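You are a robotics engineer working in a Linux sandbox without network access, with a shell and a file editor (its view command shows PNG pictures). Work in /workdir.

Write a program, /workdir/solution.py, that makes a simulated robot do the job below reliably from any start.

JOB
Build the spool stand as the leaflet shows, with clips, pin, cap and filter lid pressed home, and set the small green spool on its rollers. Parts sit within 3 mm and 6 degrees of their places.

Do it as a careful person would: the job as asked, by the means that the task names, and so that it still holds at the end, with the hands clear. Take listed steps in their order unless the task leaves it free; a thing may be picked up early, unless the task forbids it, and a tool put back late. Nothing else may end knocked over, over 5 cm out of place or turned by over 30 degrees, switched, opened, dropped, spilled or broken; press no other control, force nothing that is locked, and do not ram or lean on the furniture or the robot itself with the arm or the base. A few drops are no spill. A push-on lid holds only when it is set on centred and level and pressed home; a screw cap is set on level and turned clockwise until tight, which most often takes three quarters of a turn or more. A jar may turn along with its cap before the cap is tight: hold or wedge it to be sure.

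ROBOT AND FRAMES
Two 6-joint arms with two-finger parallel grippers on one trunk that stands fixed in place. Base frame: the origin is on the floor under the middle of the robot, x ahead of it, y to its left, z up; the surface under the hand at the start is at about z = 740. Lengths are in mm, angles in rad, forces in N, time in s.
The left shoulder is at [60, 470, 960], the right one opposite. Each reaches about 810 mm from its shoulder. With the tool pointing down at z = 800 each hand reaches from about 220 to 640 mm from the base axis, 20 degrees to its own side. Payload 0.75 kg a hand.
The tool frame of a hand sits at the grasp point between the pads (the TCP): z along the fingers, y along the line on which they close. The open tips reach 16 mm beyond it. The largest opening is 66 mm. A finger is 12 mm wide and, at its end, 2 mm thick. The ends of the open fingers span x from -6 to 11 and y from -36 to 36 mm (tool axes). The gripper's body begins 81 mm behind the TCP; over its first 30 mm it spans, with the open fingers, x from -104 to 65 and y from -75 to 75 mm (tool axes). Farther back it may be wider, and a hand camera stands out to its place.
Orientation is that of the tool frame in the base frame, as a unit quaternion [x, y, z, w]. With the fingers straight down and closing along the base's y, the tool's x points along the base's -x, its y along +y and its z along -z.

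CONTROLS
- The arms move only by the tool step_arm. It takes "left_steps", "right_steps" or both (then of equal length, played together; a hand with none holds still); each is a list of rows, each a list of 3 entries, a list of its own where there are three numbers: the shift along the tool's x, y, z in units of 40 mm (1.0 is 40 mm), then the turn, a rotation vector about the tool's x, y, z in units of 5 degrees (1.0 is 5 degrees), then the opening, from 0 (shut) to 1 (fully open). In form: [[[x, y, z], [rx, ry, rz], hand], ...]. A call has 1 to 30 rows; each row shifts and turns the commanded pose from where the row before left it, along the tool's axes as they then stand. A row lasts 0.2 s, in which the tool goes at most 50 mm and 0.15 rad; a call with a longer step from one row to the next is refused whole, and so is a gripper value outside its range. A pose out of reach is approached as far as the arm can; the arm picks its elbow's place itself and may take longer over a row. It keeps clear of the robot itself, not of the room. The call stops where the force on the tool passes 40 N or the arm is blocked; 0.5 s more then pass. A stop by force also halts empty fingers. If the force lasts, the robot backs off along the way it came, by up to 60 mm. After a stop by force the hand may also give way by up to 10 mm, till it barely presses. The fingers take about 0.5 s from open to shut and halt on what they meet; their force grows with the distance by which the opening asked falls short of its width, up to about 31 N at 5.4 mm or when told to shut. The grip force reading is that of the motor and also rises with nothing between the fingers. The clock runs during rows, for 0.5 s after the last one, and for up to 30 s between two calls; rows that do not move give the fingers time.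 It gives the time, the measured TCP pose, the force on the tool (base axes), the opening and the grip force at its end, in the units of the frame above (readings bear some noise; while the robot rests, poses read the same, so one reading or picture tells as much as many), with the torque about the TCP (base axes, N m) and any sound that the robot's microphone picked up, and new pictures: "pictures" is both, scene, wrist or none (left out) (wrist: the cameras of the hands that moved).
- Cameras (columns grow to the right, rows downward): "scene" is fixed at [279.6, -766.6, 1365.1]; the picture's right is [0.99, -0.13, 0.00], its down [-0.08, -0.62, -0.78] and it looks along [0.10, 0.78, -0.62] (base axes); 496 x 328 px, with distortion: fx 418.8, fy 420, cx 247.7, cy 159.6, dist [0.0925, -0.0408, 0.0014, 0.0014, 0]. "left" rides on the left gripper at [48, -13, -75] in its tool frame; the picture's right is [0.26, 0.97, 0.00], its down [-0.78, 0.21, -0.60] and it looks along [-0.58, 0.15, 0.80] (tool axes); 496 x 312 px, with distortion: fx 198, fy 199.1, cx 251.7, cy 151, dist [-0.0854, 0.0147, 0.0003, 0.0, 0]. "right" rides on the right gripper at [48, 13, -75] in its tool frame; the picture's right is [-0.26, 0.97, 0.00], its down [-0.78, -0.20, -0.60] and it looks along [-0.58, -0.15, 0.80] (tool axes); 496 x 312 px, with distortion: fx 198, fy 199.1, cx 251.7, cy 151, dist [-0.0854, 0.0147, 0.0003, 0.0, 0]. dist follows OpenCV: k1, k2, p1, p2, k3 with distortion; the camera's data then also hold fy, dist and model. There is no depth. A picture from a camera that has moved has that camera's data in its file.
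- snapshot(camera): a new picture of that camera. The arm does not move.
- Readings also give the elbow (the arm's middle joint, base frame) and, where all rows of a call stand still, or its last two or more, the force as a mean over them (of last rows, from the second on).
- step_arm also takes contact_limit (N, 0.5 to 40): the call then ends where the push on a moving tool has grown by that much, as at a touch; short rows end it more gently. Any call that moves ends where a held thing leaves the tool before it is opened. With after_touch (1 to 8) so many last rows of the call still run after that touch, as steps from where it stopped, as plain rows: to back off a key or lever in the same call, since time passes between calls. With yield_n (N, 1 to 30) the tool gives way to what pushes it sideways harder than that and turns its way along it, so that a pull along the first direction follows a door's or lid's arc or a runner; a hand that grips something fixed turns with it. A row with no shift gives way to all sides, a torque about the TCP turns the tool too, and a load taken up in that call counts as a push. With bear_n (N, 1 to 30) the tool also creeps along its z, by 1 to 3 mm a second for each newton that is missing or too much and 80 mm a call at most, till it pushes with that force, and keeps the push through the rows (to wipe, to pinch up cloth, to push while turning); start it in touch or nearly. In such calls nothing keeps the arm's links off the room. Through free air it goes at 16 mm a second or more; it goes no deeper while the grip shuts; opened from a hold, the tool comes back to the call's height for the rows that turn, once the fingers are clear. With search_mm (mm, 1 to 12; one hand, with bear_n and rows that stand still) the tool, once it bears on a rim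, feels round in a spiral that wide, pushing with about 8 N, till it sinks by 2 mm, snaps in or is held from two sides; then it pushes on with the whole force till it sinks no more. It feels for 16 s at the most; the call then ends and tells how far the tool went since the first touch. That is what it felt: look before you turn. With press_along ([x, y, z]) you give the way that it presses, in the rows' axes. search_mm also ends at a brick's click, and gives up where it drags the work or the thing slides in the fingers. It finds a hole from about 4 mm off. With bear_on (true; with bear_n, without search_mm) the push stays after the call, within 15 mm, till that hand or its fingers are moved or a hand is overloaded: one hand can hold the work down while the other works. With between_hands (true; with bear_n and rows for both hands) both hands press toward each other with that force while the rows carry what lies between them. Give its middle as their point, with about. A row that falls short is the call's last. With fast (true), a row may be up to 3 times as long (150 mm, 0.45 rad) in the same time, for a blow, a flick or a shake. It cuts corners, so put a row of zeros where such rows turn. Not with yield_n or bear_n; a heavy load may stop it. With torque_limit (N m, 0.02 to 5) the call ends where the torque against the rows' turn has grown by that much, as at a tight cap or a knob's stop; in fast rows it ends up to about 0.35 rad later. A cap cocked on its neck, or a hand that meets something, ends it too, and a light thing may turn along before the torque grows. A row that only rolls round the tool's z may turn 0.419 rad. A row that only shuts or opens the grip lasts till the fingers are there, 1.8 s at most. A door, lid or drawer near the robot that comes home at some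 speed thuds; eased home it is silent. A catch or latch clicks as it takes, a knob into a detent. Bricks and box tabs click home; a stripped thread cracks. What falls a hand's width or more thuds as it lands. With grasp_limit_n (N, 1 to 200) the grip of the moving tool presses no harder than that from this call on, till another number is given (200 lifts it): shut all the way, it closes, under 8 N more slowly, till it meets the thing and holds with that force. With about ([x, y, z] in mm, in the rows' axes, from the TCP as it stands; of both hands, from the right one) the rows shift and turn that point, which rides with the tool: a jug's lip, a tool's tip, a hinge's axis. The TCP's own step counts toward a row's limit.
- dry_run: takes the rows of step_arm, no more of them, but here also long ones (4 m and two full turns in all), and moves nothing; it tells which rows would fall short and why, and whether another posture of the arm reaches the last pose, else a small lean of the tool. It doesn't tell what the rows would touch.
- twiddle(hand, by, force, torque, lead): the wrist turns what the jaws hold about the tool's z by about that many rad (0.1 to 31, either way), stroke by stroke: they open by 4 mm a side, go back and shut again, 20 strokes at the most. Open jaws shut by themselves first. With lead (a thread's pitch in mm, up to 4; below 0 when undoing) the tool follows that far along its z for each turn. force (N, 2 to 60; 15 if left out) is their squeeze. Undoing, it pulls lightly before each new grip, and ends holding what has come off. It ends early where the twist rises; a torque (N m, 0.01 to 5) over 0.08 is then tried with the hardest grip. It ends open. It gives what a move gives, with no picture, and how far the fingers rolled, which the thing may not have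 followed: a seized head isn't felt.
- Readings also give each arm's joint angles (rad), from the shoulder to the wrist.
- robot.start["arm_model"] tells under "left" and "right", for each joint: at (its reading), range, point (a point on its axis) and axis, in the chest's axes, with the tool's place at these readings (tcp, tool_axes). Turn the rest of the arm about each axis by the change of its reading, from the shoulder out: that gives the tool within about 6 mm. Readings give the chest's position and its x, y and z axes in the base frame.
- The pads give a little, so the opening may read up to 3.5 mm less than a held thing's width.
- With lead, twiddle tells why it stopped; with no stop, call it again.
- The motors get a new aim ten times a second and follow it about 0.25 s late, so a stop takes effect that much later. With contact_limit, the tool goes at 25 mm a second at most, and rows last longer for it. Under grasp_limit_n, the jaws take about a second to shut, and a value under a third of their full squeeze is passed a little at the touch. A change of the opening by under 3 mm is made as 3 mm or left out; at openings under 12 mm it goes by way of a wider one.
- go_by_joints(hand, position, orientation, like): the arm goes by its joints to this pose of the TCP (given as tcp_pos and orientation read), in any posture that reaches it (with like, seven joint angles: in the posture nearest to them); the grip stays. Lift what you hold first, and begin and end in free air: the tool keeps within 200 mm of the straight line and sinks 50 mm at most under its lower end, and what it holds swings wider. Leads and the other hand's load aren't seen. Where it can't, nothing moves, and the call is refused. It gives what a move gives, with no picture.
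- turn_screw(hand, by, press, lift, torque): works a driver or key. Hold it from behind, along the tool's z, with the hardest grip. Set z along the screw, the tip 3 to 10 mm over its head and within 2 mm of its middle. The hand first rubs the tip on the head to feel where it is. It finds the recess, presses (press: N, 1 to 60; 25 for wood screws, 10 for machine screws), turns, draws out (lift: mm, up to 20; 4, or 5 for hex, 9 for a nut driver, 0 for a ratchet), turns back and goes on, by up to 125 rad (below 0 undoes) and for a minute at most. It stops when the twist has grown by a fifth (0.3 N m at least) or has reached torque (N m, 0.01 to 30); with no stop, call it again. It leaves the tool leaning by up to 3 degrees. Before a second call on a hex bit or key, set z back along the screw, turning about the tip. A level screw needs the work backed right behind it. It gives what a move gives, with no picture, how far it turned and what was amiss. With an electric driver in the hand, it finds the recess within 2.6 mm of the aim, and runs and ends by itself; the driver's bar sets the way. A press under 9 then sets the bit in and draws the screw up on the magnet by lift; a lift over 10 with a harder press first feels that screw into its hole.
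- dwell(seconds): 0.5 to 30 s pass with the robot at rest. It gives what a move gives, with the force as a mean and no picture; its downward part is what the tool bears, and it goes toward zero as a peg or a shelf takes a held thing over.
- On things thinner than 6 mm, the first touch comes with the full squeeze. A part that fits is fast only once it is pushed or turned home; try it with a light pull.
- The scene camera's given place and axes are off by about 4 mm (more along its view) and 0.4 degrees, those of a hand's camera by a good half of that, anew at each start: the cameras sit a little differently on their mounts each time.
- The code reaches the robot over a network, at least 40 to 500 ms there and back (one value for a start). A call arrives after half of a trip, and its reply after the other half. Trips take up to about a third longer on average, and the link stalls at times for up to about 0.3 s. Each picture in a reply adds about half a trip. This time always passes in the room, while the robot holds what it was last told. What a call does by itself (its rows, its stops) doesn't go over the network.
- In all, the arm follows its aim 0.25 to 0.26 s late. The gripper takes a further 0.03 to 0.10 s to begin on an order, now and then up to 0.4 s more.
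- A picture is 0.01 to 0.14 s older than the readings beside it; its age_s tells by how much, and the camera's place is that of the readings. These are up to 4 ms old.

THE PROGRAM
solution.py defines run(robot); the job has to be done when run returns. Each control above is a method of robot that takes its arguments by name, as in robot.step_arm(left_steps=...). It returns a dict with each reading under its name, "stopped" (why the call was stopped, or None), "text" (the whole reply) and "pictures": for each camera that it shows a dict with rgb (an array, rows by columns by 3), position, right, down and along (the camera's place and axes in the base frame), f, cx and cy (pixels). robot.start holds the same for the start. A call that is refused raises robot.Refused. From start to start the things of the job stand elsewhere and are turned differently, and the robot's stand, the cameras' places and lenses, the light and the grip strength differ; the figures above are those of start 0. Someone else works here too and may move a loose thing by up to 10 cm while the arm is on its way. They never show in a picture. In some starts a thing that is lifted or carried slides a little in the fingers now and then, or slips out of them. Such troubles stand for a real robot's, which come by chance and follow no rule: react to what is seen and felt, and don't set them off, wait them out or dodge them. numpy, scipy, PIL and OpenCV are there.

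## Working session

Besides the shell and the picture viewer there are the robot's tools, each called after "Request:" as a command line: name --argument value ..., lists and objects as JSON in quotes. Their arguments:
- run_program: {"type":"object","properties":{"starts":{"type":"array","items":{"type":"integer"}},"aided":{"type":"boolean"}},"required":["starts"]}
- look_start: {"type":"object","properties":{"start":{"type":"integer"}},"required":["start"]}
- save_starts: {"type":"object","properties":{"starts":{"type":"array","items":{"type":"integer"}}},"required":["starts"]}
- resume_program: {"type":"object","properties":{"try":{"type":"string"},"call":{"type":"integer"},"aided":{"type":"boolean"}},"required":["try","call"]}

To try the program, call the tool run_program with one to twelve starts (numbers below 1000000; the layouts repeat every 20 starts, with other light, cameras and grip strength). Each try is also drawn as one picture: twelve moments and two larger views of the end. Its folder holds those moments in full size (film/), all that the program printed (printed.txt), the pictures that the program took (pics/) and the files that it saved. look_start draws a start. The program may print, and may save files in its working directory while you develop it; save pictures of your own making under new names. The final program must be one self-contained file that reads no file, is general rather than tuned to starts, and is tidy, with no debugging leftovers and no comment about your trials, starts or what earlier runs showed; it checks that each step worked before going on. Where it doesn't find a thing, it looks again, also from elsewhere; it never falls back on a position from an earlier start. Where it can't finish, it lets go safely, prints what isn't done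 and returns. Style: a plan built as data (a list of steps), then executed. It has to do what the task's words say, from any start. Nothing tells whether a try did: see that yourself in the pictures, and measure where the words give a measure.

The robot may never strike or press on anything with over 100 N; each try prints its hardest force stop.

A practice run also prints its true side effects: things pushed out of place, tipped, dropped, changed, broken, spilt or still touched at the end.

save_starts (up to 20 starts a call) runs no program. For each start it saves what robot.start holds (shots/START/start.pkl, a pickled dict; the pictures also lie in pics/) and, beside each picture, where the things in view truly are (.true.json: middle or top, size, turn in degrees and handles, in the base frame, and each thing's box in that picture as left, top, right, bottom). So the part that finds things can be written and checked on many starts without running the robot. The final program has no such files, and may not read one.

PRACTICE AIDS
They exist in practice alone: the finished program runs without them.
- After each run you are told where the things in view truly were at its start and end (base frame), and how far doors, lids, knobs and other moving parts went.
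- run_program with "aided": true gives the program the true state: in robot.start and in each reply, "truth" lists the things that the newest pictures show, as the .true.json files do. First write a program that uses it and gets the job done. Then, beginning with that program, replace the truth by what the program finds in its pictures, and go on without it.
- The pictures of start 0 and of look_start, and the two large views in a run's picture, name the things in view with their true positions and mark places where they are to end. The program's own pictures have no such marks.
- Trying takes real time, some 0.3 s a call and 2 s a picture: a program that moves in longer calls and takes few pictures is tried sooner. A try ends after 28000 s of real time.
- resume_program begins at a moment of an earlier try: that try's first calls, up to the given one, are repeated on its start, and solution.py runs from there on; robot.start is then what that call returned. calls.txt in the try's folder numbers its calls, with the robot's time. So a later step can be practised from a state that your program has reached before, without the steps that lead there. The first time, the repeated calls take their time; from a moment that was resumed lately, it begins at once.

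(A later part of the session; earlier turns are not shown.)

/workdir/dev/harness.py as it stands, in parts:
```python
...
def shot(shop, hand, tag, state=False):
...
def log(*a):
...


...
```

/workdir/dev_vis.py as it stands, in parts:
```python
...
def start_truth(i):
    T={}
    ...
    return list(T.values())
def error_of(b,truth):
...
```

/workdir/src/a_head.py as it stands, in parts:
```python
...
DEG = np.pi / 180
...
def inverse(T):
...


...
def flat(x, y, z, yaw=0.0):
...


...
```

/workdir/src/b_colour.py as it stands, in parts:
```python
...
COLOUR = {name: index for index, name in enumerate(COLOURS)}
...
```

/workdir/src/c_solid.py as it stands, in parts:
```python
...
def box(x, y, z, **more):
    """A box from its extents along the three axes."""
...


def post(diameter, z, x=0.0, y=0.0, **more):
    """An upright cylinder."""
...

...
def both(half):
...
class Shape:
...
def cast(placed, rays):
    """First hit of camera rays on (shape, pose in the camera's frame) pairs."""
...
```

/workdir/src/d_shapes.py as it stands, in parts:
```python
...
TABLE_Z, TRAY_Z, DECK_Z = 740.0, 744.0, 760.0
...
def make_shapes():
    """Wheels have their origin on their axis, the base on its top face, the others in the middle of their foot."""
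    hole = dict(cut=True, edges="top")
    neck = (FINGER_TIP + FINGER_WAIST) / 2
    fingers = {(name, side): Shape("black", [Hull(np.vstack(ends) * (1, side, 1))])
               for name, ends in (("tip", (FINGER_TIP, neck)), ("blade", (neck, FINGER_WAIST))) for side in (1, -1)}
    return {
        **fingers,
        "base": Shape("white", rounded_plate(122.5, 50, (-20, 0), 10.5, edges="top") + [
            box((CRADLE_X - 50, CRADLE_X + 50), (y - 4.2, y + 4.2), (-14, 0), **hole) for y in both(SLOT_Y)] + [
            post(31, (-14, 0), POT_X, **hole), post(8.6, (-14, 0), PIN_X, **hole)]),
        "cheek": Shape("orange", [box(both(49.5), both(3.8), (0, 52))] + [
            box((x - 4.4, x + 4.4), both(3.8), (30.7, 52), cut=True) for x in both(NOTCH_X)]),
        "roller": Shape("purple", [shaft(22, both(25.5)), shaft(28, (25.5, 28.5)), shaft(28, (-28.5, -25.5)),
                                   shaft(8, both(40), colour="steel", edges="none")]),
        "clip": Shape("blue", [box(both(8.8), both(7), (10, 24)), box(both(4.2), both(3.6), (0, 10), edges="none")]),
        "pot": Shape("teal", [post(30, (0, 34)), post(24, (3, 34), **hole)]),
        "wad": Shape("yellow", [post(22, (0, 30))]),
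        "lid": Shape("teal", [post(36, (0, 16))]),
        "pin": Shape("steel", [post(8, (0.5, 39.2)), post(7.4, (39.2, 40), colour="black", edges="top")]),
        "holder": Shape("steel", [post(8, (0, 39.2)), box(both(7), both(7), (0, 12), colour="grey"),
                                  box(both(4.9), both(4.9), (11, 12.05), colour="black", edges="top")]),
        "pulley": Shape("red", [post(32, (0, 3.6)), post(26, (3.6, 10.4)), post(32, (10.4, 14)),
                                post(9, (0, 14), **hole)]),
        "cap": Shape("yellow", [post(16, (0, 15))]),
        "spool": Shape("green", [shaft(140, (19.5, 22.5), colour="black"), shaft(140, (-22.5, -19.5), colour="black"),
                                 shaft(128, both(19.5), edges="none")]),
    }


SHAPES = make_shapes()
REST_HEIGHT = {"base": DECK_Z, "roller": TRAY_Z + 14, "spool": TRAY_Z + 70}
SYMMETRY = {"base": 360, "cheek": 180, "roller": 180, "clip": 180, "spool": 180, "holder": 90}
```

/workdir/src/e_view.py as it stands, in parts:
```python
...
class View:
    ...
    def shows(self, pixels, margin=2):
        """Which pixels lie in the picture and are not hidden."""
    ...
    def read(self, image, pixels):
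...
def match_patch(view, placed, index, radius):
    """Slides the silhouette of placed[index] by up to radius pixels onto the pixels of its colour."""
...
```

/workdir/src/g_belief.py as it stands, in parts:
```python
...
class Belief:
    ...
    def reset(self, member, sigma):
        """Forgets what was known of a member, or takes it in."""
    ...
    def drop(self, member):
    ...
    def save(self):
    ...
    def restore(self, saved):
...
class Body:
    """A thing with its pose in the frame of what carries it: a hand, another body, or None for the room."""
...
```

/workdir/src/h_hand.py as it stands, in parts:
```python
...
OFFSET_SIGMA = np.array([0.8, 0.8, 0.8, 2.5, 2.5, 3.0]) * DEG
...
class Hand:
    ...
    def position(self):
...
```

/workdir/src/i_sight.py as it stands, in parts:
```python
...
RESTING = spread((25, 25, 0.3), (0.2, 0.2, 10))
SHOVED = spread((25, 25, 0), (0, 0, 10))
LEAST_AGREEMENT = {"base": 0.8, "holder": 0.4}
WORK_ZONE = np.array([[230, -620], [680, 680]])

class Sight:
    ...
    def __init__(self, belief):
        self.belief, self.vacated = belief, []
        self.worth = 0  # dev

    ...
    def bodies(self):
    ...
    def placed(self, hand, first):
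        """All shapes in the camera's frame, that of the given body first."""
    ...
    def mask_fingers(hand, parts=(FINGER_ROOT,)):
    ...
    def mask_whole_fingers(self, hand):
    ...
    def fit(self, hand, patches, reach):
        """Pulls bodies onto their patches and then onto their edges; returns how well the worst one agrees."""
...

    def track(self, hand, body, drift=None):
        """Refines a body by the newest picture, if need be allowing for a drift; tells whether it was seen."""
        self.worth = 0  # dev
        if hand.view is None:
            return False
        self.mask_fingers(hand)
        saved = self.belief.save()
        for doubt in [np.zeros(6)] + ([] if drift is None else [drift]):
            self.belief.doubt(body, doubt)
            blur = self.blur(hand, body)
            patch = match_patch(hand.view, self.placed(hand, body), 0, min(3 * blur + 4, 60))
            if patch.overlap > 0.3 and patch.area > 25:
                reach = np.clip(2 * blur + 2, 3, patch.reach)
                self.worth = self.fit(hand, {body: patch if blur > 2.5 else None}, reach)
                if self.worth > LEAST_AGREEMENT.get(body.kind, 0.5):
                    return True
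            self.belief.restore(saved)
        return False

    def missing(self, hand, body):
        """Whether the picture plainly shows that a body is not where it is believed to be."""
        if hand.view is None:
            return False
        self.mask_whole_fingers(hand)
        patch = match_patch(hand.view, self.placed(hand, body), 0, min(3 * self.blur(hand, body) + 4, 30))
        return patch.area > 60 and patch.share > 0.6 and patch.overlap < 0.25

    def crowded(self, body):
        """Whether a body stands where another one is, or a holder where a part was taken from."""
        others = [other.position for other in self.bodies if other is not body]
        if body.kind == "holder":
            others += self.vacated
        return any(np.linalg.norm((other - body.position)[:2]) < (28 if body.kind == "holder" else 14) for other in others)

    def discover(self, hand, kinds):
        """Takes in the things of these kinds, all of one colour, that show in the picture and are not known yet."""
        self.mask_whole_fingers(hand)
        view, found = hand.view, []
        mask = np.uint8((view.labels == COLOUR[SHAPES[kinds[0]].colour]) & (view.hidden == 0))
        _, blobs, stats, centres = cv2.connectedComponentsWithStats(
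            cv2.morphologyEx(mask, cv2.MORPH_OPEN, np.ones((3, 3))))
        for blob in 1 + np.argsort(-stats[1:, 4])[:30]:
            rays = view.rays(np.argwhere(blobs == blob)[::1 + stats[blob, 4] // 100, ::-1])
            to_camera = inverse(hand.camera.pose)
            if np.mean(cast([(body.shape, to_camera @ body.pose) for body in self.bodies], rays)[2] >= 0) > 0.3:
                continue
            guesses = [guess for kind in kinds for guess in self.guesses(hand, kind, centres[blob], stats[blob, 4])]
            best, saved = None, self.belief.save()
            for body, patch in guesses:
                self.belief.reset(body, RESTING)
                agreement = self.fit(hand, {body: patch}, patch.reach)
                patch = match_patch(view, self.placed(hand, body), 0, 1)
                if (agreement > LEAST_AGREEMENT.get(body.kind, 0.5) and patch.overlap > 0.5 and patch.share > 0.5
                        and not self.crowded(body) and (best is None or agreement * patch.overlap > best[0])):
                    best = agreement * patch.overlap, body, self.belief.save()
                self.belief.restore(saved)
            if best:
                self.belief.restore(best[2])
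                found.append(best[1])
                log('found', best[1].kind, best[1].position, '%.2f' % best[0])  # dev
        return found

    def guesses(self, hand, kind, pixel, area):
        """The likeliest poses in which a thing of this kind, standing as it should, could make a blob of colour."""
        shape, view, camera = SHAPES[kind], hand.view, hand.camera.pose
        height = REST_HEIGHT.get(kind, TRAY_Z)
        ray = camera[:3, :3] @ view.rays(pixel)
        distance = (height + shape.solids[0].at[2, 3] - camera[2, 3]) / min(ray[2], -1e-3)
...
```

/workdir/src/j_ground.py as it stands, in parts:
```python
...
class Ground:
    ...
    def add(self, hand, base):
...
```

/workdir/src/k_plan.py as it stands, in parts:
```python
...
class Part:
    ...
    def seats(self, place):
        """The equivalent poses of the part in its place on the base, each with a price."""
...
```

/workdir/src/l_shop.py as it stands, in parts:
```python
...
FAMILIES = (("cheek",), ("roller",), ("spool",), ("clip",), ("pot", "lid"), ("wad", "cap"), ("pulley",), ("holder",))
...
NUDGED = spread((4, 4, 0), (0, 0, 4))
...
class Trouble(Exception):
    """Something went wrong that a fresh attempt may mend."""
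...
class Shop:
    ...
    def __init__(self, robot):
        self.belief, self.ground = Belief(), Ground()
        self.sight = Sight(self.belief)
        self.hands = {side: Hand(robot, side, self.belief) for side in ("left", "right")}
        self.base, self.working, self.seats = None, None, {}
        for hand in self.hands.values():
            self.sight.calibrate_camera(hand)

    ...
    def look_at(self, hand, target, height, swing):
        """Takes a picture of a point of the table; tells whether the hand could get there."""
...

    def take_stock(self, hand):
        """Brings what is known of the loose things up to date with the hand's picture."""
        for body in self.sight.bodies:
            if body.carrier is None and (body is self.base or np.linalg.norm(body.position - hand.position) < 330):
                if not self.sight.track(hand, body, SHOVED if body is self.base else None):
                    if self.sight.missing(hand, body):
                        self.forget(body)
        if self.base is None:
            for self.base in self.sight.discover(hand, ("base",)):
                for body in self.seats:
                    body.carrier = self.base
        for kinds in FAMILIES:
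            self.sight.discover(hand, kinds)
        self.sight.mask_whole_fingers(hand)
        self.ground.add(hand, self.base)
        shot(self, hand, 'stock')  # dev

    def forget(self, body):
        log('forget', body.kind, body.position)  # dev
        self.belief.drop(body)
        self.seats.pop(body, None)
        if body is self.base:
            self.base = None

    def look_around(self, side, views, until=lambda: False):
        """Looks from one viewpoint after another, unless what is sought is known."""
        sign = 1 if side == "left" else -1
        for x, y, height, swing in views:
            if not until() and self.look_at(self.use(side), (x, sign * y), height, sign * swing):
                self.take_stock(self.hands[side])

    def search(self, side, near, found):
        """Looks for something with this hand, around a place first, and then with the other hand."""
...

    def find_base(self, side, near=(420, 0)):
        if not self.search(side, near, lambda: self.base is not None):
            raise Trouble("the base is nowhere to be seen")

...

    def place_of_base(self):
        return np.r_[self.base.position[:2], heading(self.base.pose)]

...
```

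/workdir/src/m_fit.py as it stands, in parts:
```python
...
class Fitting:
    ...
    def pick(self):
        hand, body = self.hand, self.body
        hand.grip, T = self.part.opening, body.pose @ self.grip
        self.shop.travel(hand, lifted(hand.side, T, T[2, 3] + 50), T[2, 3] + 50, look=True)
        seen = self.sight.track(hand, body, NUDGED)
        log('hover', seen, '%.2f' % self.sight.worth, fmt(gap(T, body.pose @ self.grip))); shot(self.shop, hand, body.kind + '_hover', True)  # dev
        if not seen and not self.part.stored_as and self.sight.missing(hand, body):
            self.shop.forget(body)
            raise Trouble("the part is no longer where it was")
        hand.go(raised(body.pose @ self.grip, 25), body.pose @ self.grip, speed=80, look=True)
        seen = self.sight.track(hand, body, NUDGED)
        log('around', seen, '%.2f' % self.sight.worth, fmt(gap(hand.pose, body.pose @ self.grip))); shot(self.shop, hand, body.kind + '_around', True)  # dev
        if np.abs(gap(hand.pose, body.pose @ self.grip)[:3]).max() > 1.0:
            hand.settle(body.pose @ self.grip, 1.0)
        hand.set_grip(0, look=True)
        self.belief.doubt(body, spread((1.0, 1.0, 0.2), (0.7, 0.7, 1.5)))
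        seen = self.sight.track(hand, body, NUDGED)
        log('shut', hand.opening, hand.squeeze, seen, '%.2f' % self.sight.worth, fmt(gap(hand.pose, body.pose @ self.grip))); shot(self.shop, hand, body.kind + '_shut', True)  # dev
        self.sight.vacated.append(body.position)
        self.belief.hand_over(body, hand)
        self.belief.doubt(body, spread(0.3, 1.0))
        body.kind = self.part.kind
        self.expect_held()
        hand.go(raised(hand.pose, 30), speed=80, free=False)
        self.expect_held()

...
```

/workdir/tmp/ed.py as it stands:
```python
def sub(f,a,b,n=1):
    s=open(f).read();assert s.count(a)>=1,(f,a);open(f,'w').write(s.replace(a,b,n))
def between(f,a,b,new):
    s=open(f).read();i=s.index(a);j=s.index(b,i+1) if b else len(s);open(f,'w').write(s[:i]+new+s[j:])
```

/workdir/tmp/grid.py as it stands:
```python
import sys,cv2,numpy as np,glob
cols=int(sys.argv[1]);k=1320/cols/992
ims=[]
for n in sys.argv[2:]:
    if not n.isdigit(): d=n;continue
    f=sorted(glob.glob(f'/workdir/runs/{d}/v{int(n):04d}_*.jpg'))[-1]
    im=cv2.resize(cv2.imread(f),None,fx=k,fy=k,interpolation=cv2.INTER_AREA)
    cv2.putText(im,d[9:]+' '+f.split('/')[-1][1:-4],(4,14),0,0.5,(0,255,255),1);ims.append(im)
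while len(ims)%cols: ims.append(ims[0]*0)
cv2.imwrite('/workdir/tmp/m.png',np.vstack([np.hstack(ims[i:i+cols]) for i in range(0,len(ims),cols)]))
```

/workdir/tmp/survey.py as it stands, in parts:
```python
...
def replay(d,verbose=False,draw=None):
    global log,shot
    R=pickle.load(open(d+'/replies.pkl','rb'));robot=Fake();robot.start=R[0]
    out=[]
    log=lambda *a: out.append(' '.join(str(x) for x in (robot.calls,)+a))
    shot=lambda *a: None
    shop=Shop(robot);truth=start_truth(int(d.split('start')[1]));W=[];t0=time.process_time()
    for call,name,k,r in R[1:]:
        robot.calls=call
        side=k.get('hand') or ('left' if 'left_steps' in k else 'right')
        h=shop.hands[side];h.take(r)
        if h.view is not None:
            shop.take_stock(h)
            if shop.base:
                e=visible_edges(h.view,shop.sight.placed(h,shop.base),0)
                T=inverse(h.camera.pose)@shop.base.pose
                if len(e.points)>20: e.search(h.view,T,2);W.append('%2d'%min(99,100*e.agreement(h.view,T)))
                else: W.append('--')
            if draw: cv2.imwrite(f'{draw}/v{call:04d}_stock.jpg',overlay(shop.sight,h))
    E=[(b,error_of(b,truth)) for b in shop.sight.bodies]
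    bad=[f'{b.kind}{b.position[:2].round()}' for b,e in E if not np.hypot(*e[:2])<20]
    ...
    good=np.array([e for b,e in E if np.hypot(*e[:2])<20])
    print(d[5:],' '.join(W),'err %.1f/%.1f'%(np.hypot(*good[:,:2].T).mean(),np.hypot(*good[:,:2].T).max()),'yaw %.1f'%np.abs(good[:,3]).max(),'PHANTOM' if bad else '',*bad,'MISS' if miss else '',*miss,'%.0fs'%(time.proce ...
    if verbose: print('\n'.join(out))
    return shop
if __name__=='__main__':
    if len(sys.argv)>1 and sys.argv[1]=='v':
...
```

View /workdir/tmp/m.png

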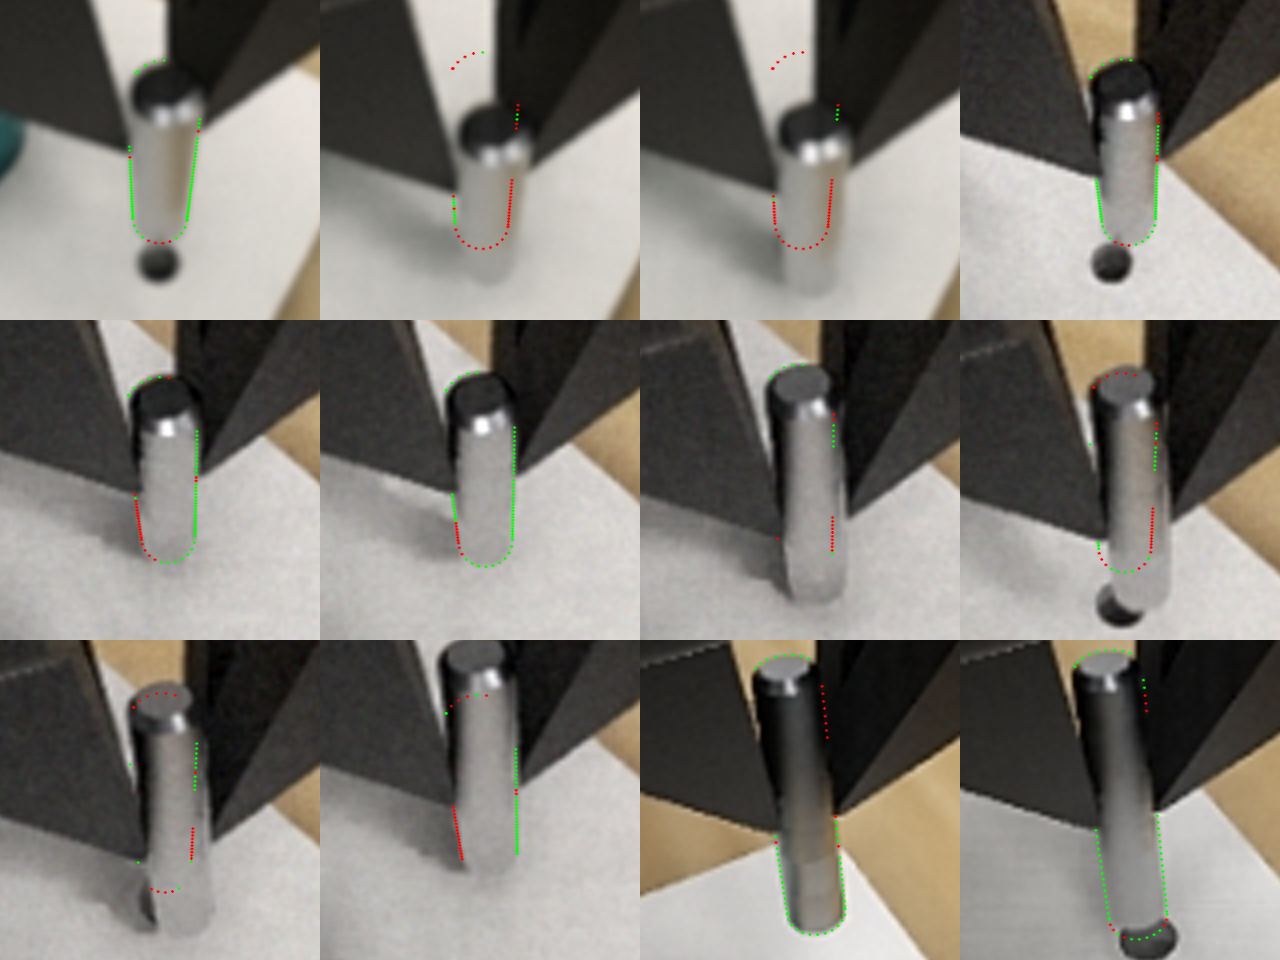

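```bash
cd /workdir && python3 - <<'E'
exec(open('tmp/ed.py').read())
between('src/d_shapes.py','        "holder": Shape','        "pulley"','''        "holder": Shape("steel", [box(both(7), both(7), (0, 12), colour="grey"), post(8, (0, 39.2)),
                                  box(both(4.9), both(4.9), (11, 12.05), colour="black", edges="top")]),
''')
f='src/i_sight.py'
sub(f,'''LEAST_AGREEMENT = {"base": 0.8, "holder": 0.4}
''','''LEAST_AGREEMENT = {"base": 0.8, "holder": 0.6, "pin": 0.6}
LEAST_MERIT = {"holder": 0.3}
''')
between(f,'    def track(self','    def missing','''    def track(self, hand, body, drift=None, recalibrate=False):
        """Refines a body by the newest picture; tells whether it was seen.

        Where that explains the picture better, the body may have drifted, or the arm's calibration be wrong.
        """
        self.worth = 0  # dev
        if hand.view is None:
            return False
        self.mask_fingers(hand)
        doubts = [{}] + [{body: drift}] * (drift is not None)
        doubts += [{hand.offsets: OFFSET_SIGMA, **{b: SHOVED / 3 for b in self.bodies if b.carrier is None}}] * recalibrate
        saved = best = self.belief.save()
        needed = LEAST_AGREEMENT.get(body.kind, 0.5)
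        for doubt in doubts:
            for member, sigma in doubt.items():
                self.belief.doubt(member, sigma)
            agreement = self.follow(hand, body) if needed < 0.97 else 0.0
            if agreement > needed:
                best, needed = self.belief.save(), agreement + 0.08
                self.worth = agreement  # dev
                if hand.offsets in doubt: log('recalibrated %.2f' % agreement)  # dev
            self.belief.restore(saved)
        self.belief.restore(best)
        return best is not saved

    def follow(self, hand, body):
        """Fits a body from where it is believed to be; the base's edges count even where shade hides its colour."""
        blur = self.blur(hand, body)
        patch = match_patch(hand.view, self.placed(hand, body), 0, min(3 * blur + 4, 60))
        if patch.overlap > 0.3 and patch.area > 25:
            return self.fit(hand, {body: patch if blur > 2.5 else None}, np.clip(2 * blur + 2, 3, patch.reach))
        return self.fit(hand, {body: None}, min(2 * blur + 3, 10)) if body.kind == "base" and patch else 0.0

''')
between(f,'    def crowded(self','','''    def crowded(self, body):
        """Whether a body stands where another one is."""
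        return any(np.linalg.norm((other.position - body.position)[:2]) < (28 if body.kind == "holder" else 14)
                   for other in self.bodies if other is not body and other.carrier is not body)

    def blobs(self, hand, kind):
        """Middle, area and some rays of each blob in the picture that has this kind's colour; steel shows by shade."""
        self.mask_whole_fingers(hand)
        colour = SHAPES[kind].colour.replace("steel", "black")
        mask = np.uint8((hand.view.labels == COLOUR[colour]) & (hand.view.hidden == 0))
        _, blobs, stats, middles = cv2.connectedComponentsWithStats(
            cv2.morphologyEx(mask, cv2.MORPH_OPEN, np.ones((2 if colour == "black" else 3,) * 2)))
        for blob in 1 + np.argsort(-stats[1:, 4])[:30]:
            area = stats[blob, 4]
            yield middles[blob], area, hand.view.rays(np.argwhere(blobs == blob)[::1 + area // 100, ::-1])

    def discover(self, hand, kinds):
        """Takes in the things of these kinds, all of one colour, that show in the picture and are not known yet."""
        for pixel, area, rays in self.blobs(hand, kinds[0]):
            to_camera = inverse(hand.camera.pose)
            if np.mean(cast([(body.shape, to_camera @ body.pose) for body in self.bodies], rays)[2] >= 0) < 0.3:
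                self.locate(hand, [Body(kind, np.eye(4)) for kind in kinds], pixel, area)

    def relocate(self, hand, body):
        """Seeks a body all over the picture; tells whether it was found."""
        return any(self.locate(hand, [body], pixel, area) for pixel, area, _ in self.blobs(hand, body.kind))

    def locate(self, hand, bodies, pixel, area):
        """Places whichever of the bodies best explains a blob; tells whether any of them does."""
        saved = best = self.belief.save()
        most = LEAST_MERIT.get(bodies[0].kind, 0.5)
        for body in bodies:
            for body.value, patch in self.guesses(hand, body, pixel, area):
                self.belief.reset(body, RESTING)
                agreement = self.fit(hand, {body: patch}, patch.reach)
                patch = match_patch(hand.view, self.placed(hand, body), 0, 1)
                if (agreement > LEAST_AGREEMENT.get(body.kind, 0.5) and agreement * patch.overlap > most
                        and patch.share > 0.5 and not self.crowded(body)):
                    most, best = agreement * patch.overlap, self.belief.save()
                    found = body.kind, body.position, '%.2f %.2f' % (agreement, patch.overlap)  # dev
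                self.belief.restore(saved)
        self.belief.restore(best)
        if best is not saved: log('found', *found)  # dev
        return best is not saved

    def guesses(self, hand, body, pixel, area):
        """The likeliest poses in which a body, standing as it should, could make a blob of colour."""
        kind, shape, view, camera = body.kind, body.shape, hand.view, hand.camera.pose
        height = REST_HEIGHT.get(kind, TRAY_Z)
        ray = camera[:3, :3] @ view.rays(pixel)
        distance = (height + shape.solids[0].at[2, 3] - camera[2, 3]) / min(ray[2], -1e-3)
        x, y, _ = camera[:3, 3] + ray * distance
        radius = shape.radius * view.focal[0] / distance
        in_zone = (WORK_ZONE[0] < (x, y)).all() and ((x, y) < WORK_ZONE[1]).all()
        if not (in_zone and 0.03 < area / radius ** 2 < 8 and distance < (600 if kind == "base" else 380)):
            return []
        if kind == "holder":
            ring = pixel + 1.1 * radius * np.array([[np.cos(a), np.sin(a)] for a in np.arange(40) * 9 * DEG])
            disc = view.read(view.labels, pixel + np.linspace(0, 1.1, 12)[:, None, None] * (ring - pixel))
            if (np.mean(view.shows(ring) & (view.read(view.labels, ring) == COLOUR["grey"])) < 0.7
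                    or np.mean(disc > COLOUR["wood"]) > 0.02):
                return []
        guesses = []
        for yaw in range(0, SYMMETRY.get(kind, 1), 30 if kind == "clip" else 15):
            body.value = flat(x, y, height, yaw * DEG)
            guesses.append((body.value, match_patch(view, self.placed(hand, body), 0, 4 + 0.5 * radius)))
        guesses.sort(key=lambda guess: -guess[1].overlap)
        return [guess for guess in guesses[:4 if kind == "base" else 2] if guess[1].overlap > 0.3]


''')
sub(f,"self.belief, self.vacated = belief, []","self.belief = belief")
sub('src/m_fit.py',"        self.sight.vacated.append(body.position)\n","")
f='src/l_shop.py'
sub(f,"        self.base, self.working, self.seats = None, None, {}\n","        self.base, self.base_found = Body(\"base\", flat(420, 0, DECK_Z)), False\n        self.working, self.seats = None, {}\n")
between(f,'    def take_stock','    def look_around','''    def take_stock(self, hand):
        """Brings what is known of the loose things up to date with the hand's picture."""
        if self.base_found:
            self.sight.track(hand, self.base, SHOVED, recalibrate=True)
        else:
            self.base_found = self.sight.relocate(hand, self.base)
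        for body in self.sight.bodies:
            if body.carrier is None and body is not self.base and np.linalg.norm(body.position - hand.position) < 330:
                if not self.sight.track(hand, body, NUDGED) and self.sight.missing(hand, body):
                    self.forget(body)
        for kinds in FAMILIES:
            self.sight.discover(hand, kinds)
        self.sight.mask_whole_fingers(hand)
        self.ground.add(hand, self.base if self.base_found else None)
        shot(self, hand, 'stock')  # dev

    def forget(self, body):
        log('forget', body.kind, body.position)  # dev
        self.belief.drop(body)
        self.seats.pop(body, None)

''')
between(f,'    def find_base','    def place_of_base','''    def find_base(self, side):
        if not self.search(side, self.base.position, lambda: self.base_found):
            raise Trouble("the base is nowhere to be seen")

    def see_base(self, hand):
        """Tracks the base in the newest picture, or else from farther off; tells whether that picture served."""
        if self.sight.track(hand, self.base, SHOVED):
            return True
        log('base unseen %.2f' % self.sight.worth); shot(self, hand, 'nobase', True)  # dev
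        for swing in (0, 35, -35):
            if (self.look_at(hand, self.base.position[:2], 240, swing)
                    and self.sight.track(hand, self.base, SHOVED, recalibrate=True)):
                return False
        self.base_found = False
        self.find_base(hand.side)
        return False

''')
sub('tmp/survey.py',"if shop.base:","if shop.base_found:")
sub('tmp/survey.py',"    if verbose:","    print('      ',*[l[l.index('['):] if 'holder' in l else l for l in out if 'holder' in l or 'recal' in l or 'forget' in l or ('found' in l and float(l.split()[-1])*float(l.split()[-2])<0.58)],sep=' ; ')\n    if verbose:")
E
python3 tmp/survey.py 023
```

```text
023_start21 99 99 99 -- -- 99 99 99 99 99 98 99 err 8.7/14.2 yaw 1.6   10s
023_start20 99 99 99 -- 99 99 99 99 89 99 93 95 err 5.8/7.5 yaw 1.5   11s
       ; [ 460.42 -129.61  744.  ] 0.88 0.82
023_start22 99 99 99 -- 99 99 99 99 87 99 94 99 err 10.7/13.4 yaw 1.3   11s
       ; [ 507.77 -171.16  744.  ] 0.95 0.75
023_start23 99 99 98 -- 99 99 99 99 99 99 99 99 err 4.9/6.8 yaw 1.2   10s
       ; [ 425.03 -180.51  744.  ] 0.82 0.74 ; 7 found roller [312.06 276.07 758.  ] 0.67 0.82
023_start24 99 99 99 99 99 99 99 99 99 -- 99 99 err 8.0/10.3 yaw 3.4   9s
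       ; [ 521.41 -174.91  744.  ] 0.91 0.76
023_start25 99 99 99 -- -- 99 99 99 91 99 97 92 err 8.3/13.1 yaw 1.2 PHANTOM holder[ 478. -563.]  10s
       ; [ 522.9 -263.6  744. ] 1.00 0.74
023_start26 95 92 99 -- -- 99 93 91 96 99 99 99 err 2.1/3.8 yaw 2.3   10s
       ; [494.64 -77.78 744.  ] 0.96 0.88 ; [ 479.76 -553.03  744.  ] 0.79 0.71
023_start27 99 99 99 99 99 99 99 99 97 -- 99 99 err 4.2/5.0 yaw 1.3   10s
       ; 6 found wad [ 410.09 -304.02  743.99] 0.70 0.76 ; [ 482.12 -228.95  744.  ] 0.96 0.90
023_start29 87 95 99 -- -- 99 91 88 99 99 99 99 err 4.2/4.7 yaw 87.4   10s
       ; [ 556.32 -135.04  743.99] 0.91 0.90 ; 14 recalibrated 0.92
023_start28 99 99 99 -- 99 99 96 95 94 -- 99 99 err 5.7/7.5 yaw 2.5   12s
       ; [ 471.44 -166.56  744.  ] 0.91 0.76
023_start30 94 98 95 -- 99 99 99 95 99 -- 99 99 err 1.5/3.1 yaw 1.6   9s
       ; [ 512.57 -179.93  744.  ] 0.95 0.79 ; 8 found roller [405.9 198.4 758. ] 0.73 0.76
023_start31 99 99 99 -- 99 99 99 99 99 99 99 99 err 1.7/2.7 yaw 74.4   10s
       ; [ 455.17 -220.52  744.  ] 0.91 0.86
       ; [ 526.35 -143.82  744.03] 0.84 0.74/workdir/src/e_view.py:215: RuntimeWarning: invalid value encountered in sqrt
  4 + 0.16 * stride * np.sqrt(seen))
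/workdir/src/e_view.py:215: RuntimeWarning: invalid value encountered in sqrt
  4 + 0.16 * stride * np.sqrt(seen))
```

```bash
cd /workdir && sed -i 's/np.sqrt(seen))/np.sqrt(abs(seen)))/' src/e_view.py && cat > tmp/t4.py <<'E'
src=open('tmp/survey.py').read().split("if __name__")[0];exec(src)
for s in (29,31,25):
    os.makedirs(f'runs/tmp_start{s}',exist_ok=True)
    shop=replay(f'runs/023_start{s}',False,f'runs/tmp_start{s}');tr=start_truth(s)
    for b in shop.sight.bodies:
        e=error_of(b,tr)
        if abs(e[3])>5: print(b.kind,e)
E
python3 tmp/t4.py && python3 tmp/grid.py 3 tmp_start29 16 17 18 tmp_start25 9 10 11 && echo ok
```

```text
023_start29 87 95 99 -- -- 99 91 88 99 99 99 99 err 4.2/4.7 yaw 87.4   10s
       ; [ 471.44 -166.56  744.  ] 0.91 0.76
clip [ 4.36 -0.54 -0.   87.41]
023_start31 99 99 99 -- 99 99 99 99 99 99 99 99 err 1.7/2.7 yaw 74.4   11s
       ; [ 526.35 -143.82  744.03] 0.84 0.74
clip [  1.83  -0.47  -0.11 -74.36]
023_start25 99 99 99 -- -- 99 99 99 91 99 97 92 err 8.3/13.1 yaw 1.2 PHANTOM holder[ 478. -563.]  11s
       ; [494.64 -77.78 744.  ] 0.96 0.88 ; [ 479.76 -553.03  744.  ] 0.79 0.71
holder [ -16.76 -478.51    0.     39.36]
ok
```

View /workdir/tmp/m.png

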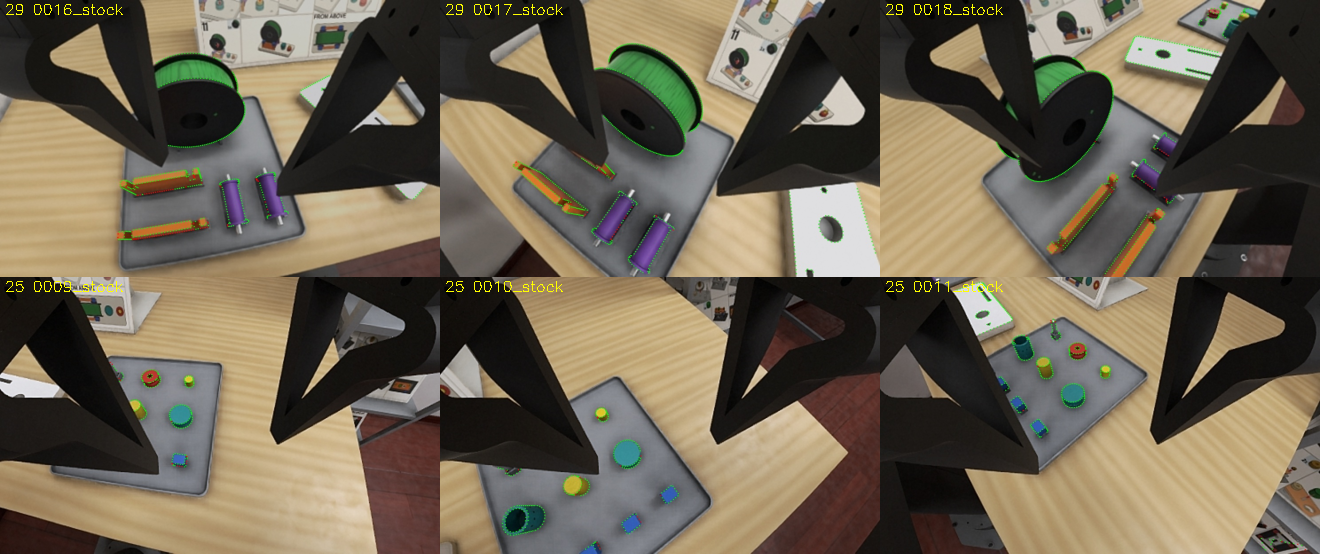

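```bash
cd /workdir && sed -n '/32 == cheek/,/ 62 /p' runs/022_start23/printed.txt | cut -c1-135 | head -26; echo; sed -n '/57 == cheek/,/ 80 /p' runs/022_start20/printed.txt | cut -c1-135 | head -18; ls runs/022_start23/v00[3-6]*see.jpg runs/022_start20/v00[67]*see.jpg | cut -d/ -f3 | tr '\n' ' '
```

```text
 32 == cheek in its slot left price 4 lean 0/0
 33 hover True 0.76 [0.3 0.7 -0.2 | 0.0 0.1 -0.1]
 34 around True 0.76 [-0.2 -2.2 2.9 | -0.2 -0.4 -0.0]
 36 shut 6.5 25.9 True 0.91 [0.5 -0.4 -0.4 | 0.1 -0.5 -0.0]
 38 see 0.99 0.78 [3.4 5.6 43.9 | 0.1 0.1 -0.6] in hand [-0.6 -0.3 0.8 | -0.1 -0.3 0.3]
 39 see 1.00 0.80 [-2.4 -1.3 18.9 | 0.3 0.1 -0.0] in hand [-0.7 -0.3 1.0 | -0.0 -0.4 0.3]
 40 aim [-2.4 -1.5 20.4 | 0.1 0.2 -0.1]
 41 aim [-0.5 -0.4 14.7 | -0.1 0.1 -0.1]
 42 try [0.0 -0.5 6.8 | -0.1 0.0 0.1] [ 1.  -1.8  3.6] 
 43 press 0 [-0.1 -0.9 4.2 | -0.1 0.1 -0.1] [-6.7  9.6 10.4] 
 44 press 8.0 [-0.1 -1.3 4.0 | -0.1 0.1 -0.1] [-6.2  9.7 18. ] 
 46 see 1.00 0.81 [0.2 -1.2 17.4 | 0.2 -0.2 0.0] in hand [-0.8 -0.2 1.0 | -0.2 -0.5 0.2]
 47 try [-0.8 -0.3 5.9 | 0.1 -0.0 -0.0] [-5.8  6.5  2.1] 
 48 press 0 [0.1 -0.7 4.1 | -0.0 -0.1 -0.2] [-3.8  3.9 11.5] 
 49 press 8.0 [0.2 -0.8 3.9 | -0.1 0.0 -0.0] [-5.   5.4 17.6] 
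 51 see 1.00 0.82 [-0.1 -0.5 16.1 | -0.1 -0.3 0.1] in hand [-1.0 -0.3 1.1 | -0.2 -0.8 0.2]
 52 try [0.4 -0.8 7.7 | -0.0 -0.1 0.1] [-12.4  17.3   2.8] 
 53 press 0 [0.2 -1.1 3.8 | -0.0 -0.0 -0.1] [ 5.5 -7.7 11. ] 
 54 press 8.0 [0.3 -1.1 3.7 | -0.0 -0.0 -0.1] [-8.7 12.8 17. ] 
 55 press 14.0 [0.2 -1.2 3.7 | -0.1 0.1 -0.1] [-4.7  6.8 20.9] 
 57 see 0.98 0.65 [-0.6 0.8 18.4 | 0.0 -0.4 0.0] in hand [-0.9 -0.3 1.2 | -0.1 -1.3 0.2]
 58 aim [2.1 -1.7 20.7 | -0.4 -0.0 0.1]
 59 aim [-0.6 -0.3 18.8 | -0.0 0.3 -0.1]
 60 aim [2.3 -2.6 20.9 | -0.5 -0.2 -0.0]
 61 try [-0.5 -0.9 10.5 | -0.1 -0.2 -0.1] [  6.9 -10.7   9. ] 
 62 press 0 [4.2 -3.5 10.5 | -0.6 -0.5 -0.2] [ 0.5 -2.9 14.7] 

 57 == cheek in its slot left price 8 lean 10/10
 58 hover True 0.72 [0.8 -0.1 -0.1 | -0.0 -0.1 -0.0]
 59 around True 0.80 [2.0 -1.0 2.0 | -0.2 -0.1 -0.5]
 61 shut 6.6 23.2 True 0.89 [-0.1 -1.0 0.0 | 0.6 -1.1 -0.1]
 63 see 0.99 0.95 [-0.9 3.4 47.6 | 2.0 -0.3 0.3] in hand [1.0 0.8 -0.3 | -0.8 -0.2 0.1]
 64 see 0.00 0.95 [0.2 -1.5 19.0 | 0.2 0.0 0.1] in hand [1.1 0.7 -0.2 | -0.7 -0.1 0.1]
 65 aim [-1.2 1.0 13.2 | 0.4 0.5 -0.0]
 66 try [0.1 0.5 7.6 | -0.1 -0.1 -0.0] [ 12.6 -13.9   1.8] 
 67 press 0 [3.0 -1.5 4.9 | -0.4 -0.5 0.0] [-8.6 12.6  6.4] 
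 68 press 8.0 [3.9 -1.5 4.5 | -0.5 -0.8 0.0] [ 7.8 -6.7 16.5] 
 70 see 0.99 0.66 [-0.7 0.5 17.9 | -0.1 0.4 -0.9] in hand [1.3 0.6 -0.1 | -0.6 0.3 0.6]
 71 try [0.0 -0.0 7.6 | 0.2 -0.2 -0.3] [0.8 0.2 2.9] 
 72 press 0 [0.5 0.1 4.5 | 0.4 0.0 -0.3] [-10.8  12.4   9.9] 
 73 press 8.0 [0.9 -0.1 4.4 | 0.1 -0.2 -0.0] [ 8.  -9.   9.1] 
 75 see 0.97 0.79 [1.3 -0.8 22.0 | -0.3 -0.1 -0.2] in hand [1.4 0.5 -0.0 | -0.4 0.3 0.9]
 76 try [-1.7 1.0 5.6 | 0.3 0.3 -0.1] [-4.8  6.9  2.7] 
 77 press 0 [-1.0 0.8 4.9 | 0.2 0.2 -0.3] [-4.6  5.5 10.5] 
 78 press 8.0 [-0.6 0.6 4.8 | -0.0 0.1 -0.2] [-1.2  1.9 16.8] 
v0063_cheek_see.jpg v0064_cheek_see.jpg v0070_cheek_see.jpg v0075_cheek_see.jpg v0038_cheek_see.jpg v0039_cheek_see.jpg v0046_cheek_see.jpg v0051_cheek_see.jpg v0057_cheek_see.jpg v0067_cheek_see.jpg 
```

```bash
cd /workdir && cat > tmp/seat.py <<'E'
import sys,glob,re,collections
H=collections.defaultdict(list)
for d in sorted(x for p in sys.argv[1:] for x in glob.glob(f'/workdir/runs/{p}*/')):
    cur=None
    for l in open(d+'printed.txt'):
        w=l.split()
        if len(w)<3: continue
        if w[1]=='==': cur=w[2];last=None;land=''
        m=re.search(r'\[(\S+) (\S+) (\S+) \|',l)
        if w[1]=='press': last=m.group(3)
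        if w[1]=='left' and last: H[cur].append(f"{d.split('start')[1][:-1]}:{last}/{m.group(3) if w[2]=='True' else '?'}")
for k,v in H.items(): print(k,*v)
E
python3 tmp/seat.py 021 022; sed -n '/57 == cheek/,/126 /p' runs/022_start20/printed.txt | cut -c1-135 | tail -5;  python3 tmp/grid.py 2 022_start23 36 46 022_start20 $(ls runs/022_start20/v*cheek_left.jpg | sed 's/.*\/v0*//;s/_.*//') && echo ok
```

```text
cheek 2:2.0/0.1 20:-1.1/-1.2 20:-3.3/-2.1 21:0.4/-0.9 21:-1.1/-1.4 24:0.8/0.9 24:1.1/1.0 26:1.2/-0.7 26:0.1/-0.2 27:-0.2/-1.4 27:-0.6/-0.7
clip 2:0.2/-0.4 2:2.7/? 2:-0.1/-0.6 2:-0.4/-0.7 5:-0.1/-0.2 5:-0.2/-0.5 5:-0.4/-0.5 5:-0.8/-0.9 20:-1.2/-1.7 20:-0.3/-0.2 20:-1.4/-1.5 20:-0.4/-0.7 21:-1.5/-1.3 24:0.1/0.8 24:0.2/-0.3 24:-0.5/-0.2 24:-0.6/0.2 26:-2.7/-2.3 26:-2.3/-2.1 26:-1.2/-0.4 27:-0.6/-0.6 27:0.3/0.2 27:0.4/0.2 27:-0.3/-0.3
pin 5:-3.2/?
spool 5:-0.7/0.6
roller 20:-0.6/-1.5 20:-0.0/-1.2 21:-0.3/-0.9 21:-0.1/-1.2 24:-0.4/-0.8 24:0.0/-1.2 26:0.1/-0.9 26:0.3/-0.7 27:-5.3/-3.5 27:-2.4/-0.5
filter 20:0.0/1.2 24:0.3/1.1 27:-0.9/1.4
wad 20:10.8/-0.5 24:10.7/-0.8 27:10.9/-1.3
lid 20:-1.4/-1.2 24:-1.6/0.2 27:-0.7/-1.7
120 try [0.7 0.2 8.1 | -0.1 0.0 -0.3] [ 1.1 -1.1  3.4] 
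121 press 0 [3.0 -0.9 4.0 | -0.3 -0.3 -0.3] [-6.3  6.9  6.2] 
122 press 8.0 [2.8 -0.8 3.7 | -0.3 -0.2 -0.2] [-6.3  7.7 14.7] 
123 press 14.0 [0.1 0.9 -3.3 | 0.3 -0.0 -0.4] [ 5.5 -6.8 17.2] 
126 left True 0.87 [0.2 1.1 -2.1 | 1.0 -1.7 -0.0] 
ok
```

View /workdir/tmp/m.png

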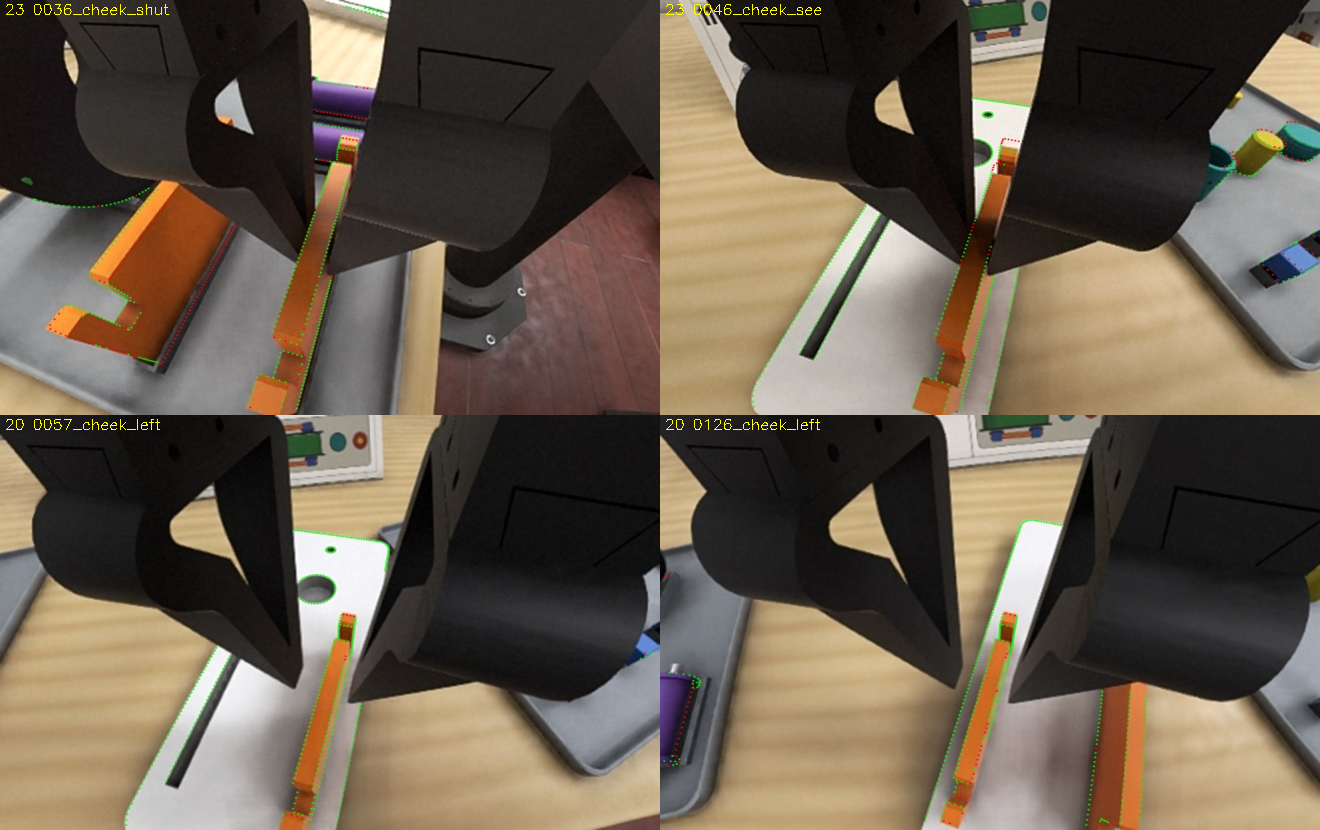

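```bash
cd /workdir && sed -n '/53 == cheek/,/141 ==/p' runs/022_start27/printed.txt | grep -v 'hover\|around' | cut -c1-118 | head -48; sed -n '/43 == cheek/,/62 ==/p' runs/022_start24/printed.txt | grep 'try\|aim' | cut -c1-100
```

```text
 53 == cheek in its slot left price 2 lean 0/0
 60 shut 6.6 32.7 True 0.91 [-0.3 1.2 -0.0 | 0.1 -0.6 -0.3]
 62 see 0.98 0.94 [-3.7 3.0 42.5 | 1.0 -0.2 -0.3] in hand [1.2 0.8 -0.0 | -0.8 -0.3 0.2]
 63 see 1.00 0.85 [0.3 -0.4 20.0 | 0.3 0.0 0.5] in hand [1.2 0.6 0.1 | -0.7 -0.1 0.1]
 64 try [1.0 -3.9 13.2 | -0.5 -0.1 0.6] [-2.9  3.6  7.3] 
 66 see 0.99 0.90 [-0.2 -2.1 18.8 | -0.4 0.1 0.6] in hand [1.2 0.6 0.2 | -0.5 -0.1 -0.0]
 67 aim [-1.5 1.3 15.3 | 0.3 0.4 0.4]
 68 aim [-0.7 -0.3 20.1 | 0.1 0.2 0.0]
 69 try [1.6 -2.5 12.7 | -0.5 -0.3 -0.1] [ 4.  -6.8  7.3] 
 71 see 1.00 0.87 [0.9 -1.2 20.2 | -0.2 -0.1 -0.1] in hand [1.3 0.5 0.2 | -0.4 0.0 0.1]
 72 try [1.1 -2.8 12.8 | -0.5 -0.3 0.1] [ 6.1 -8.8  8.3] 
 74 see 1.00 0.92 [1.1 -1.8 18.9 | 0.1 -0.1 0.1] in hand [1.3 0.4 0.2 | -0.3 0.1 0.0]
 75 aim [2.6 -1.4 17.1 | -0.2 0.1 0.3]
 76 aim [-3.0 -1.0 16.9 | 0.1 0.0 -0.3]
 77 aim [0.9 2.4 17.3 | 0.3 0.3 0.1]
 78 try [-0.0 0.2 11.9 | 0.3 -0.0 -0.1] [-10.3  18.3   2.6] 
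 80 see 0.99 0.96 [1.7 1.0 20.3 | -0.3 -0.4 0.2] in hand [1.4 0.6 0.1 | -0.3 0.1 -0.1]
 81 try [1.6 0.2 12.5 | -0.5 -0.4 0.1] [-2.8  8.3  3.3] 
 83 see 1.00 0.87 [-0.2 -2.8 24.5 | -0.6 -0.4 -0.1] in hand [1.4 0.4 0.2 | -0.3 0.2 -0.1]
 84 aim [-1.2 1.5 20.0 | 0.2 0.0 -0.0]
 85 try [-0.6 0.3 8.3 | -0.1 -0.1 0.1] [ 2.6 -3.2  2.4] 
 86 press 0 [-0.4 0.6 -0.2 | -0.0 -0.1 0.1] [-5.7 12.8  2.2] 
 89 left True 0.95 [-0.1 0.8 -1.4 | 0.8 -0.4 -0.0] 
 89 == cheek in its slot left price 9 lean 10/10
 96 shut 6.4 32.8 True 0.94 [0.3 -1.0 -3.0 | 0.1 -2.0 0.0]
 98 see 0.97 0.93 [-2.0 3.9 42.1 | 1.9 -0.7 0.6] in hand [0.7 0.1 3.0 | 0.2 0.0 -0.2]
 99 see 0.00 0.94 [1.2 -3.5 20.6 | -0.4 -0.3 -0.6] in hand [0.6 0.0 3.1 | 0.1 -0.0 -0.1]
100 aim [-0.6 0.1 16.6 | 0.3 0.2 -0.1]
101 try [1.2 -0.3 12.3 | 0.0 -0.2 -0.0] [-2.  2.  8.] 
103 see 0.00 0.92 [0.7 -1.6 20.6 | -0.2 -0.2 -0.2] in hand [0.6 0.0 3.2 | -0.0 -0.1 -0.1]
104 aim [1.8 -1.3 19.6 | -0.2 -0.2 0.2]
105 aim [-2.2 0.3 18.3 | 0.2 0.2 -0.3]
106 aim [-0.1 1.0 18.6 | 0.2 0.1 0.0]
107 try [-0.2 0.4 6.8 | -0.0 0.1 0.0] [ 0.8 -1.2  2.5] 
108 press 0 [0.4 0.2 -0.6 | 0.2 -0.1 -0.2] [ 1.6 -1.7  5.4] 
111 left True 0.88 [-0.1 0.4 -0.7 | 0.7 0.4 -0.1] 
111 == roller in its notches left price 3 lean 0/0
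115 shut 20.7 33.7 True 0.78 [-0.7 -0.3 -0.6 | 0.3 0.3 -0.2]
117 see 0.91 0.93 [-2.2 1.8 55.4 | 0.0 0.7 0.6] in hand [0.8 -0.2 0.6 | -0.3 0.3 0.1]
118 see 1.00 0.91 [-2.6 -4.6 29.6 | -0.8 -0.1 -0.2] in hand [0.9 -0.2 0.5 | -0.3 -0.0 -0.1]
119 aim [-1.6 -3.1 28.9 | -0.4 -0.3 -0.4]
120 aim [-1.3 -1.7 27.1 | -0.2 0.1 0.0]
121 aim [-1.1 -1.2 26.6 | 0.0 0.1 -0.1]
122 try [-0.0 -0.3 16.6 | 0.1 0.0 -0.1] [-0.6  0.3  6.6] 
123 press 0 [0.0 -2.6 15.7 | -0.5 -0.2 0.0] [-3.9  4.9 25.1] 
124 press 8.0 [-0.0 -3.2 12.8 | -0.9 -0.5 -0.1] [-6.   6.6 27.1] 
126 see 0.94 0.51 [0.3 1.1 24.0 | -4.2 2.1 2.1] in hand [1.4 0.1 0.4 | -0.1 -4.9 -1.9]
127 aim [0.9 2.7 23.1 | 0.7 0.2 0.2]
 51 try [1.2 -2.8 13.9 | -0.5 -0.2 0.3] [ 1.7 -3.  10.9] 
 54 aim [-0.5 0.3 16.6 | -0.0 -0.1 0.0]
 55 try [0.3 0.1 14.0 | 0.1 0.1 -0.1] [-10.9  18.5   9.2] 
 58 try [-0.2 0.9 7.7 | 0.5 0.2 -0.1] [ 1.4 -1.8  3. ] 
```

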